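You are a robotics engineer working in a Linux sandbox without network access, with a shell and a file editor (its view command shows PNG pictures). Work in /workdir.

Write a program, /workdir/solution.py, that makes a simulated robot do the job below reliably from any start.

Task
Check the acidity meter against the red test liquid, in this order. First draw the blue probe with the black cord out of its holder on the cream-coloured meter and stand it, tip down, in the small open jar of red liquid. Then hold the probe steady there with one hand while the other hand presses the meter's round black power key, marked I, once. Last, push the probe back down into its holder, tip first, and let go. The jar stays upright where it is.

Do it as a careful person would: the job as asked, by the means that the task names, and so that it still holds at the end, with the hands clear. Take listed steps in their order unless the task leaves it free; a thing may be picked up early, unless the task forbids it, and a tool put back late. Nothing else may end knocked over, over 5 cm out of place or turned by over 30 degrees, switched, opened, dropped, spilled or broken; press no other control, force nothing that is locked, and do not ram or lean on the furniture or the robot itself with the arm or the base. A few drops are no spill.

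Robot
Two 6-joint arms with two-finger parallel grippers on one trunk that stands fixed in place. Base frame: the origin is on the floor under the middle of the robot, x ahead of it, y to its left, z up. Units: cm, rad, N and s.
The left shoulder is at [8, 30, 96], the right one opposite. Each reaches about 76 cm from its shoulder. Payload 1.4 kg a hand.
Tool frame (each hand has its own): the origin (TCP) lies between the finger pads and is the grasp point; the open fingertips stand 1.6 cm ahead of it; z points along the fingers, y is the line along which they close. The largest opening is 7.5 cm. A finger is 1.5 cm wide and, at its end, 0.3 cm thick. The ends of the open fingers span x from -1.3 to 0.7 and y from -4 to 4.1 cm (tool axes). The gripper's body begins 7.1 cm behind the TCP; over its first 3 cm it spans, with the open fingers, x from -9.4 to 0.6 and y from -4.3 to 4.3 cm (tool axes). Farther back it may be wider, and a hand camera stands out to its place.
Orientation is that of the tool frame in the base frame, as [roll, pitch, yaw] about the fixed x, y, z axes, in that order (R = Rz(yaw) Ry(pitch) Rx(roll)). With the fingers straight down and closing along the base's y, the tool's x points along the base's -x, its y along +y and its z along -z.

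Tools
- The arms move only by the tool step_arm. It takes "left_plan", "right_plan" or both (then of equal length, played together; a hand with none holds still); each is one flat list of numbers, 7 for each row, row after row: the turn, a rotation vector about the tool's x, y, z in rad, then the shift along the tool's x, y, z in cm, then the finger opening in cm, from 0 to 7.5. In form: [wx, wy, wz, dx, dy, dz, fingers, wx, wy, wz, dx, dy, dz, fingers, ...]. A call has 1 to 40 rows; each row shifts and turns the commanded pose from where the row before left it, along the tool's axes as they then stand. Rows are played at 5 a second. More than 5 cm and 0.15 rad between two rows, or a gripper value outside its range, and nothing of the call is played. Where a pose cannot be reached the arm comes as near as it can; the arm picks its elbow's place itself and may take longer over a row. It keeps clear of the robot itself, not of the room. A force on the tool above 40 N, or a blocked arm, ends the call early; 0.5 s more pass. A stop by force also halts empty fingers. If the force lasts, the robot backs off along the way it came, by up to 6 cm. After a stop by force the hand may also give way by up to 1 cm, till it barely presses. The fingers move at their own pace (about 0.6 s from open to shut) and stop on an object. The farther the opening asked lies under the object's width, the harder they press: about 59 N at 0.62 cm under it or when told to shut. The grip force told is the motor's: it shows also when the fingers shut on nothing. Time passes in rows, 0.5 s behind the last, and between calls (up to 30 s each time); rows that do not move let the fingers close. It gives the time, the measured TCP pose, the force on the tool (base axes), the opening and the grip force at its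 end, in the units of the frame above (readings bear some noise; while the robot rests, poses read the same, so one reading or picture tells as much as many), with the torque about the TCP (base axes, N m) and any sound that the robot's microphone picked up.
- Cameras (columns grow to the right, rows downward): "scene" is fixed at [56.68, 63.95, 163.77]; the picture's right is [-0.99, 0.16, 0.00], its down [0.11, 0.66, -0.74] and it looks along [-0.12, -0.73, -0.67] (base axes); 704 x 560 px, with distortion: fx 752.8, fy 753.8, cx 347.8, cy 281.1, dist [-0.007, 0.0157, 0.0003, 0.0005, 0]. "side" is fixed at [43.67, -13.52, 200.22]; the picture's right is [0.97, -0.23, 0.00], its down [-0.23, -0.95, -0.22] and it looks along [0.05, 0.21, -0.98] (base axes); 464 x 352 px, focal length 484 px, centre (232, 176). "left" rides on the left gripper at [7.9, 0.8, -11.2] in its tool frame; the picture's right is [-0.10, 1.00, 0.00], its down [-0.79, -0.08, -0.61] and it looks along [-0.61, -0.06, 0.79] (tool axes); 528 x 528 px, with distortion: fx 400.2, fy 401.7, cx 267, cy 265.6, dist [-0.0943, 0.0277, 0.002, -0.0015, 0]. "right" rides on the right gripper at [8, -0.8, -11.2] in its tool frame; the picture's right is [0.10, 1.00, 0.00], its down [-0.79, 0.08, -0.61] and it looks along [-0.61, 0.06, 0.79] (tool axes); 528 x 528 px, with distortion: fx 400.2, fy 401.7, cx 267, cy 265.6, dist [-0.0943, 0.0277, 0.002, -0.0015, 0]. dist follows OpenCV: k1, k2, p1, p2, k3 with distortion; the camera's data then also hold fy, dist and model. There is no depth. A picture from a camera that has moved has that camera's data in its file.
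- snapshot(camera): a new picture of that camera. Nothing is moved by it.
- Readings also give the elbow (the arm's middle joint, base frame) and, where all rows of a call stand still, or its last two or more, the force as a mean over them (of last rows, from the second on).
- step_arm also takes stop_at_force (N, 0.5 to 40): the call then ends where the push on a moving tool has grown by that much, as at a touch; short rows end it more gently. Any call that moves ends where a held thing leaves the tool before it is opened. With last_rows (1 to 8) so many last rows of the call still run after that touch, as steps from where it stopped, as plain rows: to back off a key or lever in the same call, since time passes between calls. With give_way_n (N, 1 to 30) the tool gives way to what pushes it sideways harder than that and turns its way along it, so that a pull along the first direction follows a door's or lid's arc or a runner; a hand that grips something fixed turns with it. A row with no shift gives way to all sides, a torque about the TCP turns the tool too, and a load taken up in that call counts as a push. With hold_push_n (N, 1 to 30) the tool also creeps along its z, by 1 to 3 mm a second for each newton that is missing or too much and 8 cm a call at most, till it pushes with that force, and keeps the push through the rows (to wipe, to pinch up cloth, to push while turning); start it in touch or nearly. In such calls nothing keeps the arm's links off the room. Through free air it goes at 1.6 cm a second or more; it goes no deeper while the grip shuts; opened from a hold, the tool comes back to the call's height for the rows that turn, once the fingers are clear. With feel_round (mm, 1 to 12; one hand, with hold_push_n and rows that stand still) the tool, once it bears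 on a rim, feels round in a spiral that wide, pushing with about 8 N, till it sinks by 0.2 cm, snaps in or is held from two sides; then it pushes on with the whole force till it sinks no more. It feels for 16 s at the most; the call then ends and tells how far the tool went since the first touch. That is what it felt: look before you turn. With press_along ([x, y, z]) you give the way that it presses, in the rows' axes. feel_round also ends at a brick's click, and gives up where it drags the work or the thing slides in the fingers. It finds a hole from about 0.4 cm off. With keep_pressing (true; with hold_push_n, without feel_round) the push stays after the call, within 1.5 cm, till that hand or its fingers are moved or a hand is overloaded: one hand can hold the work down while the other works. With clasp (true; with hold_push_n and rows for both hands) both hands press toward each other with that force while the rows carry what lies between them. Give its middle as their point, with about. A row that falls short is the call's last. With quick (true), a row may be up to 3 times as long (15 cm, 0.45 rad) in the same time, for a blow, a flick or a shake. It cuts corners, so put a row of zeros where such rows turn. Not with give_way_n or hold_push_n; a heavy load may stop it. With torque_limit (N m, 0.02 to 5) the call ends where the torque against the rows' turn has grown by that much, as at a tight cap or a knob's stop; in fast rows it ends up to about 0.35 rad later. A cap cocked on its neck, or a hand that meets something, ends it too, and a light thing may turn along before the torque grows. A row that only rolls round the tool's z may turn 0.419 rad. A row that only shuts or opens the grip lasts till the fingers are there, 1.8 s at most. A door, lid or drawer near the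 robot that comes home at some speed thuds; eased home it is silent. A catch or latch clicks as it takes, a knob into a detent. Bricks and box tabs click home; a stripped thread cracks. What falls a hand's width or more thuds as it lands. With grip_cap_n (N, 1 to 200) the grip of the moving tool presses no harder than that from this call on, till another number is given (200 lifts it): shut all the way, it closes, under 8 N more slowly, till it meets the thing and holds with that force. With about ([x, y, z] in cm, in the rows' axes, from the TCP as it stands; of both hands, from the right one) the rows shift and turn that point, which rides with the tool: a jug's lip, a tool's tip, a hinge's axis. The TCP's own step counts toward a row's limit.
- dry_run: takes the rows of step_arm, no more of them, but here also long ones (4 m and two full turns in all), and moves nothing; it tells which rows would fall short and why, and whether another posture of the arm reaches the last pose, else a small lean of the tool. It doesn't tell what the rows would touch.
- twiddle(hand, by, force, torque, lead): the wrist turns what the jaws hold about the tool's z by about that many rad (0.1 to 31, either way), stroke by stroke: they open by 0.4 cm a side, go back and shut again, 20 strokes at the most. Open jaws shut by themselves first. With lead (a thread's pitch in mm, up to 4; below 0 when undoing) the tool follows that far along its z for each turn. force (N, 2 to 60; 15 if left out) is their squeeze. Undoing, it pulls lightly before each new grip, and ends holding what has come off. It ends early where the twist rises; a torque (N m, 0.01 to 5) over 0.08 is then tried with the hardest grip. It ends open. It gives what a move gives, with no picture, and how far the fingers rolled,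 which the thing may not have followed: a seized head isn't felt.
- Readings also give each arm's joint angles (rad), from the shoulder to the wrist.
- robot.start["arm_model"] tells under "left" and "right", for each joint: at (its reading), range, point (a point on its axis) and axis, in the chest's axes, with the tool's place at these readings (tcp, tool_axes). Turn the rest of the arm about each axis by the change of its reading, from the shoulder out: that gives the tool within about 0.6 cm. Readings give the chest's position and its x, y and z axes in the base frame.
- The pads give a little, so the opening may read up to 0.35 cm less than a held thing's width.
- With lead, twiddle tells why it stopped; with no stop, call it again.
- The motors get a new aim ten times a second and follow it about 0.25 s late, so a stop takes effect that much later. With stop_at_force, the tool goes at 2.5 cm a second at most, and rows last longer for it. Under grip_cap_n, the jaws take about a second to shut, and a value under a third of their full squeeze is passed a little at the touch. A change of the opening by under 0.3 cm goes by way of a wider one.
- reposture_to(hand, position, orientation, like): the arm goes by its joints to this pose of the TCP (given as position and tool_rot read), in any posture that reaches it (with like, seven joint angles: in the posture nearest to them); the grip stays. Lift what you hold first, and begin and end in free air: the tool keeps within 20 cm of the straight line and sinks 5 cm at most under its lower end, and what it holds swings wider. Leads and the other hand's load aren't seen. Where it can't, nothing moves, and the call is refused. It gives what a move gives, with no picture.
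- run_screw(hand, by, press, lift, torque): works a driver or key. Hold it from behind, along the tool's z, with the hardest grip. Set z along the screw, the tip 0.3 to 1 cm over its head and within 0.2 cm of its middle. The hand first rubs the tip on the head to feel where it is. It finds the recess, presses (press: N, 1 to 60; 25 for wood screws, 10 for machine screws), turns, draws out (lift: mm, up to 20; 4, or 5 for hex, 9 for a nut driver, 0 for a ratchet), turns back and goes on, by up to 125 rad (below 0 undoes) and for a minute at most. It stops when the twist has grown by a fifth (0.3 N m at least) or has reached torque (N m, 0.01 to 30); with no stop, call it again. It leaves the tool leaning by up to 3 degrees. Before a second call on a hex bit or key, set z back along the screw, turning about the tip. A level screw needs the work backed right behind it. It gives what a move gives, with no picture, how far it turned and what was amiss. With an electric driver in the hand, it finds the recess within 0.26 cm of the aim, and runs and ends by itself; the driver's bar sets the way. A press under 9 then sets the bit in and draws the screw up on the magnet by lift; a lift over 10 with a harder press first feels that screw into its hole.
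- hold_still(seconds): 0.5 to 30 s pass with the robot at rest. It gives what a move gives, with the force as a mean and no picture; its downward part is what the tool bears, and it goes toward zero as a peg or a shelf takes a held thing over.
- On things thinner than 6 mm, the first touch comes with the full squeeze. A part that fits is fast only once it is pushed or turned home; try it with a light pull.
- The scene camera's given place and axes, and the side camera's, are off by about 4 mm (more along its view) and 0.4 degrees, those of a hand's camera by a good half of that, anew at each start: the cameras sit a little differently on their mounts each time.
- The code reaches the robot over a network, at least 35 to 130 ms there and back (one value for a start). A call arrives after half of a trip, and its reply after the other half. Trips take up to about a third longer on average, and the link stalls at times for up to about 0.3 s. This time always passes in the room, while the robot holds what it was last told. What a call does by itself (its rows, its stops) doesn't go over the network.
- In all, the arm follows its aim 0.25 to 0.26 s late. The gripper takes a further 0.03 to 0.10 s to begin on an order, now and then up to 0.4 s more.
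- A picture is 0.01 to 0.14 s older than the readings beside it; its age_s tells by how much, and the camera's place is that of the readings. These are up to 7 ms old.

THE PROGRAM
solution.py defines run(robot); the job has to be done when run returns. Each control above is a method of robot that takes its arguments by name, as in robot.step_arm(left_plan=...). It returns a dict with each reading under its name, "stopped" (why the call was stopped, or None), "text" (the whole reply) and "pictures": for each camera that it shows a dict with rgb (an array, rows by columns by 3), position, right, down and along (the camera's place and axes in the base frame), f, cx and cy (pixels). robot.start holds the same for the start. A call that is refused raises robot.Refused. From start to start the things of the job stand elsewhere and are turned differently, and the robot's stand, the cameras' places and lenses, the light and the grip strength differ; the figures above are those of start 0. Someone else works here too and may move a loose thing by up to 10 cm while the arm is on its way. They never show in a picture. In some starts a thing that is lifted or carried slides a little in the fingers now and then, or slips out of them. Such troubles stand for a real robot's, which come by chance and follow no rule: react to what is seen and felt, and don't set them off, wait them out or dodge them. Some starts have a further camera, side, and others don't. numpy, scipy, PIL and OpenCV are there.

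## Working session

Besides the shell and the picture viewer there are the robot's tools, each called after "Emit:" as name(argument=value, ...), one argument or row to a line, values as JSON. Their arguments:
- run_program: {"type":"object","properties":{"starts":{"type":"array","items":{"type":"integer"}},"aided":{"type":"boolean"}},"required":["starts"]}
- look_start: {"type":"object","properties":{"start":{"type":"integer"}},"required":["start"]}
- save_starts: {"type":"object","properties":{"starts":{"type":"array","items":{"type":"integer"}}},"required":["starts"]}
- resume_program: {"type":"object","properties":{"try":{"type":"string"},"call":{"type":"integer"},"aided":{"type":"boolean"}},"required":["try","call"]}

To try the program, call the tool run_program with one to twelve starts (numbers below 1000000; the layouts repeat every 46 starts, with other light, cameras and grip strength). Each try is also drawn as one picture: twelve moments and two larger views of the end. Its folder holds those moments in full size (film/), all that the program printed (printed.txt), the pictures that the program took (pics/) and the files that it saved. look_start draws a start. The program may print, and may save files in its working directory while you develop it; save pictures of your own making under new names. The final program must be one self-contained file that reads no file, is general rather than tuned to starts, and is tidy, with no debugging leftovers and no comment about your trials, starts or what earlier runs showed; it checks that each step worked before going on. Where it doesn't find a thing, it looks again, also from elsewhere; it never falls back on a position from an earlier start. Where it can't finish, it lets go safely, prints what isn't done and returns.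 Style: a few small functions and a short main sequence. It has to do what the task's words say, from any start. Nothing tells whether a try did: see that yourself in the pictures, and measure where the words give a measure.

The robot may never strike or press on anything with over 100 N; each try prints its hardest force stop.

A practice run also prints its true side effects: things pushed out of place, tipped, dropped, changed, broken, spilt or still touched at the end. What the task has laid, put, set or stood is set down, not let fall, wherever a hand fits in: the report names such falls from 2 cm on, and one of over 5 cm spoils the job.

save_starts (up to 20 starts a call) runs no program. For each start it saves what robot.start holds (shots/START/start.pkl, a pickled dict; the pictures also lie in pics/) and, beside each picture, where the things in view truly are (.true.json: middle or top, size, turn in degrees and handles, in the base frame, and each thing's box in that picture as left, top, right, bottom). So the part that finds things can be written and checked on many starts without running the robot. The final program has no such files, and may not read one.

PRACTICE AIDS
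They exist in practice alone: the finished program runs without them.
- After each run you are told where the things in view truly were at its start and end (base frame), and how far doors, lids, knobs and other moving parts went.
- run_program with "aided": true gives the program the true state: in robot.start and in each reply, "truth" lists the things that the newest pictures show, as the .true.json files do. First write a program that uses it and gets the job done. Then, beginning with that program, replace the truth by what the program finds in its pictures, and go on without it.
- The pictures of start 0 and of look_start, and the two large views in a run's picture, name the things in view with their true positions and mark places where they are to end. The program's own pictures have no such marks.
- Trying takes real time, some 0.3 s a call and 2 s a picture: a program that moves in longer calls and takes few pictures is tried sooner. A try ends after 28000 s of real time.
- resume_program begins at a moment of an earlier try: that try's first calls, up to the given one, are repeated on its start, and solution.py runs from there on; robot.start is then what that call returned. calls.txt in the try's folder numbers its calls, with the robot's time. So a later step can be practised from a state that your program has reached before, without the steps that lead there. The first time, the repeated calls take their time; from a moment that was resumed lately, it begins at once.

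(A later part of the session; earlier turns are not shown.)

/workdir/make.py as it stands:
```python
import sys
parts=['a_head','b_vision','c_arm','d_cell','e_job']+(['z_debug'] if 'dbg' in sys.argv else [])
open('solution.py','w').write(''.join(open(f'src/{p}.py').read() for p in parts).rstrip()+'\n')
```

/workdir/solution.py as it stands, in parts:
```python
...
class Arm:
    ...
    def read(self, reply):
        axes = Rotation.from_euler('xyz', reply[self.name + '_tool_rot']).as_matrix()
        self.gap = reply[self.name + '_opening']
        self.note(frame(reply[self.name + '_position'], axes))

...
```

```bash
cd /workdir
for d in runs/043_start*; do echo "$d pecks $(grep -c enter_holder $d/log.txt) looks $(awk '/stand_in_holder/{p=1} p' $d/log.txt | grep -c ' held ') $(grep TROUBLE $d/log.txt | cut -c1-90 | tr -s ' ' | tr '\n' '|')"; done; awk '/stand_in_holder/{p=1} p' runs/043_start1383/log.txt | grep -E "centred|follow|held|enter_holder|TROUBLE|tip|METER" | cut -c1-130 | tr -s ' ' | head -90
```

```text
runs/043_start1337 pecks 1 looks 5 
runs/043_start1339 pecks 1 looks 4  10 22 TROUBLE find_jar the jar is not to be seen [0. 0.]|135 263 TROUBLE choose the left arm has no room there |
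runs/043_start1341 pecks 1 looks 8  7 18 TROUBLE find_jar the jar is not to be seen [0. 0.11]| 18 50 TROUBLE choose the left arm has no room there | 21 57 TROUBLE find_jar the jar is not to be seen [0. 0.22]| 27 72 TROUBLE find_jar the jar is not to be seen [0. 0. 0.22]| 37 98 TROUBLE find_jar the jar is not to be seen [0. 0. 0.22]| 41 101 TROUBLE find_jar the jar is not to be seen [0. 0. 0.25]| 99 209 TROUBLE find_jar the jar is not to be seen [0. 0.]|131 243 TROUBLE find_jar the jar is not to be seen [0. 0.]|139 265 TROUBLE choose the left arm has no room there |143 275 TROUBLE find_jar the jar is not to be seen [0.22 0. ]|149 289 TROUBLE find_jar the jar is not to be seen [0. 0.06 0. ]|160 319 TROUBLE find_jar the jar is not to be seen [0. 0.17 0. ]|165 327 TROUBLE find_jar the jar is not to be seen [0. 0.25 0. ]|171 350 TROUBLE find_jar the jar is not to be seen [0. 0. 0.]|180 361 TROUBLE find_jar the jar is not to be seen [0. 0. 0.]|189 372 TROUBLE find_jar the jar is not to be seen [0. 0. 0.]|198 383 TROUBLE find_jar the jar is not to be seen [0. 0. 0.]|206 393 TROUBLE find_jar the jar is not to be seen [0. 0. 0.]|213 402 TROUBLE find_jar the jar is not to be seen [0. 0. 0.]|222 413 TROUBLE find_jar the jar is not to be seen [0. 0. 0.]|229 420 TROUBLE find_jar the jar is not to be seen [0. 0. 0.]|234 430 TROUBLE find_jar the jar is not to be seen [0. 0. 0.]|
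runs/043_start1361 pecks 1 looks 5  2 0 TROUBLE find_jar the jar is not to be seen [0.22]| 19 48 TROUBLE choose the left arm has no room there |131 261 TROUBLE choose the left arm has no room there |
runs/043_start1383 pecks 5 looks 22 
runs/043_start1385 pecks 1 looks 5  7 19 TROUBLE find_jar the jar is not to be seen [0. 0.]| 18 48 TROUBLE choose the left arm has no room there | 21 56 TROUBLE find_jar the jar is not to be seen [0. 0.]| 27 70 TROUBLE find_jar the jar is not to be seen [0. 0. 0.]| 36 98 TROUBLE find_jar the jar is not to be seen [0. 0. 0.]|131 264 TROUBLE choose the left arm has no room there |165 347 TROUBLE find_jar the jar is not to be seen [0. 0. 0.]|175 359 TROUBLE find_jar the jar is not to be seen [0. 0. 0.]|180 364 TROUBLE find_jar the jar is not to be seen [0. 0. 0.]|191 378 TROUBLE find_jar the jar is not to be seen [0. 0. 0.]|198 388 TROUBLE find_jar the jar is not to be seen [0. 0. 0.]|203 398 TROUBLE find_jar the jar is not to be seen [0. 0. 0.]|
runs/043_start1387 pecks 1 looks 4  24 51 TROUBLE choose the left arm has no room there |143 249 TROUBLE choose the left arm has no room there |
runs/043_start1407 pecks 2 looks 6  18 48 TROUBLE choose the left arm has no room there | 69 163 TROUBLE find_jar the jar is not to be seen [0.25 0. ]| 84 197 TROUBLE find_jar the jar is not to be seen [0. 0.14 0. ]|130 261 TROUBLE find_jar the jar is not to be seen [0. 0.19 0. ]|130 261 TROUBLE choose the left arm has no room there |
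runs/043_start1429 pecks 1 looks 4 
runs/043_start1431 pecks 1 looks 4 144 261 TROUBLE choose the left arm has no room there |
runs/043_start1433 pecks 1 looks 8  24 52 TROUBLE choose the left arm has no room there |108 204 TROUBLE find_jar the jar is not to be seen [0. 0.08 0. ]|142 238 TROUBLE find_jar the jar is not to be seen [0. 0.14 0. ]|151 260 TROUBLE choose the left arm has no room there |256 417 TROUBLE stand_in_holder the probe does not go home |
runs/043_start1453 pecks 1 looks 4  24 50 TROUBLE choose the left arm has no room there |209 367 TROUBLE choose the left arm has no room there |
175 315 follow l [-54.89 42.08 24.47] [19. 61. 3.] el 1.43 lag [ 0.2 -0.2 -0.4 0.3 -0.1 -0.4] gap 7.51 err [-0.11 -
177 326 follow r [-0.59 0.21 11.38] [ 19. -26. 1.] el 0.76 lag [-0.3 0.2 0.2 -1. -0.3 -0.2] gap 1.44 err [ 0.13 
178 333 follow l [-16.05 10.4 16.12] [-37. 35. 1.] el 0.78 lag [-0.2 0.8 -0.1 -0.3 0.3 -0.1] gap 7.51 err [0.
178 333 enter_holder right
182 333 probe [-1.69 -0.14 19.04] tip [-0.26 0.39 11.7 ] tilt 11.7 [0.48 0.65 0.4 0.81] 
182 333 held [-1.13 -0.06 12.28] pitch -14 gap 1.44
183 335 centred r [-0.29 0.27 11.78] [ 19. -26. 1.] el 0.75 lag [-0.3 -0.5 0.8 -0.8 -0.4 -0.1] gap 1.44
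191 347 centred r [-0.39 0.08 8.64] [ 19. -23. 0.] el 0.79 lag [-0.2 -1.8 1.2 -0.7 -0.1 -0.1] gap 1.44
195 347 probe [-1.04 -0.46 15.83] tip [-0.01 -0.07 8.41] tilt 8.4 [0.46 0.62 0.15 0.71] 
195 347 held [-1.41 0.24 12.46] pitch -15 gap 1.44
199 354 centred r [-0.36 0.06 9.68] [ 19. -24. 0.] el 0.79 lag [-0. -1.8 0.8 -0.4 0.1 -0.2] gap 1.44
203 354 probe [-1.56 -0.36 17.01] tip [-0.43 0.04 9.6 ] tilt 9.2 [0.46 0.69 0.35 0.73] 
203 354 held [-1.16 0.14 12.44] pitch -14 gap 1.44
203 354 centred r [-0.43 0.04 9.6 ] [ 19. -24. 0.] el 0.78 lag [ 0. -2.2 1.4 -0.6 0. -0.3] gap 1.44
215 368 probe [-1.35 -0.38 15.52] tip [-0.27 -0.03 8.11] tilt 8.7 [0.5 0.69 0.42 0.67] 
215 368 held [-1.15 0.24 12.15] pitch -14 gap 1.44
222 381 enter_holder right
226 381 METER [-0.22 0.18 0. ] 2.0
226 381 probe [-1.53 -0.41 16.37] tip [-0.46 -0.06 8.96] tilt 8.6 [0.46 0.67 0.4 0.65] 
226 381 held [-1.16 0.18 12.43] pitch -14 gap 1.44
227 384 centred r [-0.65 -0.01 9.32] [ 19. -23. 0.] el 0.81 lag [-0.1 -1.2 0.2 -0.1 -0.2 0.1] gap 1.44
239 396 probe [-1.43 -0.34 15.45] tip [-0.33 0. 8.04] tilt 8.8 [0.48 0.69 0.42 0.69] 
239 396 held [-1.16 0.21 12.18] pitch -14 gap 1.44
245 408 enter_holder right
249 408 probe [-1.67 -0.32 16.36] tip [-0.58 0.04 8.95] tilt 8.8 [0.48 0.67 0.42 0.65] 
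249 408 held [-1.18 0.07 12.33] pitch -14 gap 1.44
251 412 centred r [-0.63 0.27 10.08] [ 19. -23. 0.] el 0.78 lag [ 0.1 -0.3 -0.7 -0. 0.1 -0. ] gap 1.44
255 412 probe [-1.6 -0.28 17.37] tip [-0.46 0.08 9.97] tilt 9.2 [0.46 0.65 0.35 0.73] 
255 412 held [-1.13 0.23 12.37] pitch -14 gap 1.44
263 425 centred r [-0.63 0.38 9.81] [ 19. -22. 0.] el 0.76 lag [-0. 0.3 -0.7 0.6 -0.3 -0.1] gap 1.44
267 425 probe [-1.56 0.02 17.19] tip [-0.45 0.39 9.78] tilt 9.0 [0.48 0.58 0.44 0.69] 
267 425 held [-1.16 0.27 12.31] pitch -13 gap 1.44
268 428 centred r [-0.61 0.35 9.44] [ 19. -22. 0.] el 0.77 lag [-0. -0.3 -0.5 0.4 -0.2 -0.1] gap 1.44
278 438 probe [-1.41 0.09 15.46] tip [-0.37 0.4 8.04] tilt 8.3 [0.48 0.75 0.44 0.67] 
278 438 held [-1.08 0.25 12.22] pitch -13 gap 1.44
284 449 enter_holder right
288 449 METER [-0.3 0.16 0. ] 2.2
288 449 probe [-1.56 -0.04 16.5 ] tip [-0.58 0.22 9.07] tilt 7.8 [0.46 0.62 0.42 0.67] 
288 449 held [-1.18 0.22 12.36] pitch -14 gap 1.44
292 456 centred r [-0.44 -0.12 11.23] [ 19. -22. -0.] el 0.69 lag [-0.3 0.1 -1.9 0.9 -0.4 0.3] gap 1.44
296 456 probe [-1.11 -0.36 18.67] tip [-0.25 0.01 11.22] tilt 7.2 [0.48 0.81 0.27 0.71] 
296 456 held [-1.51 0.36 12.33] pitch -15 gap 1.44
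297 459 centred r [-0.35 -0.06 11.53] [ 19. -22. -0.] el 0.69 lag [-0.3 -0.5 -1.1 0.8 -0.6 0.4] gap 1.44
305 471 centred r [-0.39 -0.11 8.91] [ 19. -19. -0.] el 0.69 lag [-0.3 0.3 -0.5 0.7 -0.5 0.3] gap 1.44
309 471 probe [-0.78 -0.41 16.3 ] tip [-0.2 -0.18 8.82] tilt 4.8 [0.46 0.67 0.27 0.62] 
309 471 held [-1.55 0.43 12.32] pitch -14 gap 1.44
311 475 centred r [-0.49 -0.16 8.32] [ 20. -18. -0.] el 0.7 lag [-0.3 0.3 -0.7 0.4 -0.4 0.3] gap 1.44
315 475 probe [-1.18 -0.07 15.79] tip [-0.67 0.05 8.31] tilt 4.0 [0.48 0.71 0.35 0.65] 
315 475 held [-1.27 0.03 12.23] pitch -14 gap 1.44
322 487 centred r [-0.47 -0.16 10.43] [ 18. -21. 0.] el 0.7 lag [-0.2 -0.8 -0.7 -0.4 0.1 0.1] gap 1.44
326 487 probe [-0.91 -0.65 17.71] tip [-0.19 -0.31 10.26] tilt 6.1 [0.5 0.71 0.27 0.65] 
326 487 held [-1.53 0.38 12.32] pitch -15 gap 1.44
334 500 centred r [-0.37 -0.16 8.51] [ 18. -19. 0.] el 0.7 lag [-0.1 -0.8 -0.2 0.6 -0.1 0.1] gap 1.44
338 500 probe [-1.09 -0.45 16. ] tip [-0.42 -0.26 8.53] tilt 5.3 [0.48 0.69 0.35 0.67] 
338 500 held [-1.22 0.24 12.23] pitch -14 gap 1.44
338 500 centred r [-0.42 -0.26 8.53] [ 18. -19. 0.] el 0.7 lag [-0.1 -1.1 0.2 0.6 -0.2 -0. ] gap 1.44
347 510 probe [-0.98 -0.4 15.49] tip [-0.34 -0.2 8.02] tilt 5.1 [0.5 0.69 0.35 0.69] 
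347 510 held [-1.22 0.25 12.15] pitch -14 gap 1.44
354 522 enter_holder right
358 522 probe [-1.23 -0.43 16.47] tip [-0.63 -0.26 8.99] tilt 4.8 [0.52 0.69 0.33 0.69] 
358 522 held [-1.27 0.19 12.29] pitch -14 gap 1.44
361 527 centred r [-0.52 0.07 10.49] [ 19. -21. 0.] el 0.69 lag [-0.1 -0.6 -0.8 0. -0.2 0. ] gap 1.44
365 527 probe [-1.31 -0.23 17.9 ] tip [-0.4 0.05 10.46] tilt 7.3 [0.48 0.67 0.29 0.71] 
365 527 held [-1.21 0.25 12.25] pitch -14 gap 1.44
365 527 centred r [-0.4 0.05 10.46] [ 19. -21. 0.] el 0.68 lag [-0.1 -1.1 0.1 -0.3 -0.4 -0. ] gap 1.44
370 536 centred r [-0.43 0.12 9.51] [ 19. -21. -0.] el 0.7 lag [-0.2 1.1 -1. 0.6 -0.3 0.2] gap 1.44
374 536 probe [-1.18 -0.17 16.98] tip [-0.33 0.09 9.53] tilt 6.8 [0.5 0.6 0.33 0.73] 
374 536 held [-1.22 0.27 12.14] pitch -14 gap 1.44
375 539 centred r [-0.45 0.1 9.41] [ 19. -20. -0.] el 0.7 lag [-0.1 0.3 -0.5 0.5 -0.3 0.2] gap 1.44
384 547 probe [-0.87 0.01 13.6 ] tip [-0.38 0.11 6.12] tilt 3.7 [0.48 0.65 0.31 0.5 ] 
384 547 held [-1.25 0.29 12.22] pitch -14 gap 1.44
385 552 follow r [-0.13 0.26 2.89] [ 19. -17. 0.] el 0.7 lag [-0.2 0.6 -0.7 1. -0.4 0.3] gap 1.44 err [-0.04 0.0
396 563 probe [-0.5 0.33 8.64] tip [-0.35 0.49 1.15] tilt 1.7 [0.31 0.48 0.02 0.17] 
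396 563 held [-1.15 0.12 12.08] pitch -14 gap 1.44
398 572 follow r [-5.92 -1.25 18.21] [ 19. -16. 1.] el 1.13 lag [ 0. -0.9 -0.3 0.9 0.4 -0.1] gap 4.51 err [-0.09 0.
402 572 probe [-0.19 0.31 8.43] tip [-0.23 0.33 0.93] tilt 0.4 [0. 0.46 0.25 0.5 ] 
404 584 follow r [-55.23 -37.72 25.65] [-16. 56. 0.] el 1.46 lag [ 0.4 1.5 -2.4 1.2 0.6 -0.1] gap 4.51 err [-0.48 
405 591 follow l [-54.79 42.1 24.6 ] [19. 62. 3.] el 1.43 lag [ 0.5 -0.5 0.4 0.5 -0.1 0. ] gap 7.51 err [ 0.03 -0.
407 591 probe [-0.15 0.33 8.4 ] tip [-0.18 0.23 0.91] tilt 0.9 [0.46 0.48] 
```

```bash
cd /workdir && python make.py && cmp solution.py bak/tidy15.py && echo SAME && wc solution.py && python -c "import ast;ast.parse(open('solution.py').read());print('ok')" && awk 'length>120' solution.py | wc -l && grep -n "open(\|imwrite\|pickle\|truth\|dbg\|DEBUG" solution.py | head -20; ls
```

```text
SAME
 1143  7543 56860 solution.py
ok
0
__pycache__
ba.py
bak
base.py
cal.pkl
cal.py
cal2.py
cal3.py
calcv.py
calfit.py
calfit2.py
calfit3.py
calfit4.py
calset.pkl
calset.py
ed.py
edit15.py
end_040.png
endsheet.py
exp.py
exp_centre_tail.py
exp_elbow.py
exp_key.py
exp_key2.py
exp_key3.py
exp_key4_tail.py
exp_key5_tail.py
exp_key6_tail.py
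exp_key7_tail.py
fitset.py
fitshow.py
jarerr.py
jl.npy
key_040.png
keysheet.py
kin.py
lg.sh
m.png
m2.png
make.py
meas.py
mock
mock.py
mont.py
o.png
o0
o0.txt
o1
o1.txt
o2.png
pics
pv.py
pz.py
rd.py
runs
shape.py
shots
sm.sh
sol_dbg.py
solution.py
src
start0
strip.py
sweep.py
sweep1.txt
sweep2.py
sweep2.txt
t1.py
t10.py
t11.py
t12.py
t13.py
t14.py
t15.py
t16.py
t2.py
t20.py
t21.py
t22.py
t23.py
t24.py
t25.py
t26.py
t27.py
t28.py
t29.py
t3.py
t30.py
t31.py
t32.py
t33.py
t34.py
t35.py
t36.py
t37.py
t38.py
t4.py
t40.py
t41.py
t42.py
t43.py
t44.py
t45.pkl
t45.py
t46.pkl
t46.py
t47.py
t48.pkl
t48.py
t49.py
t5.py
t50.py
t51.py
t52.py
t53.py
t54.py
t6.py
t60.py
t7.py
t8.py
t9.py
tab.py
tips.py
util.py
vis.py
```

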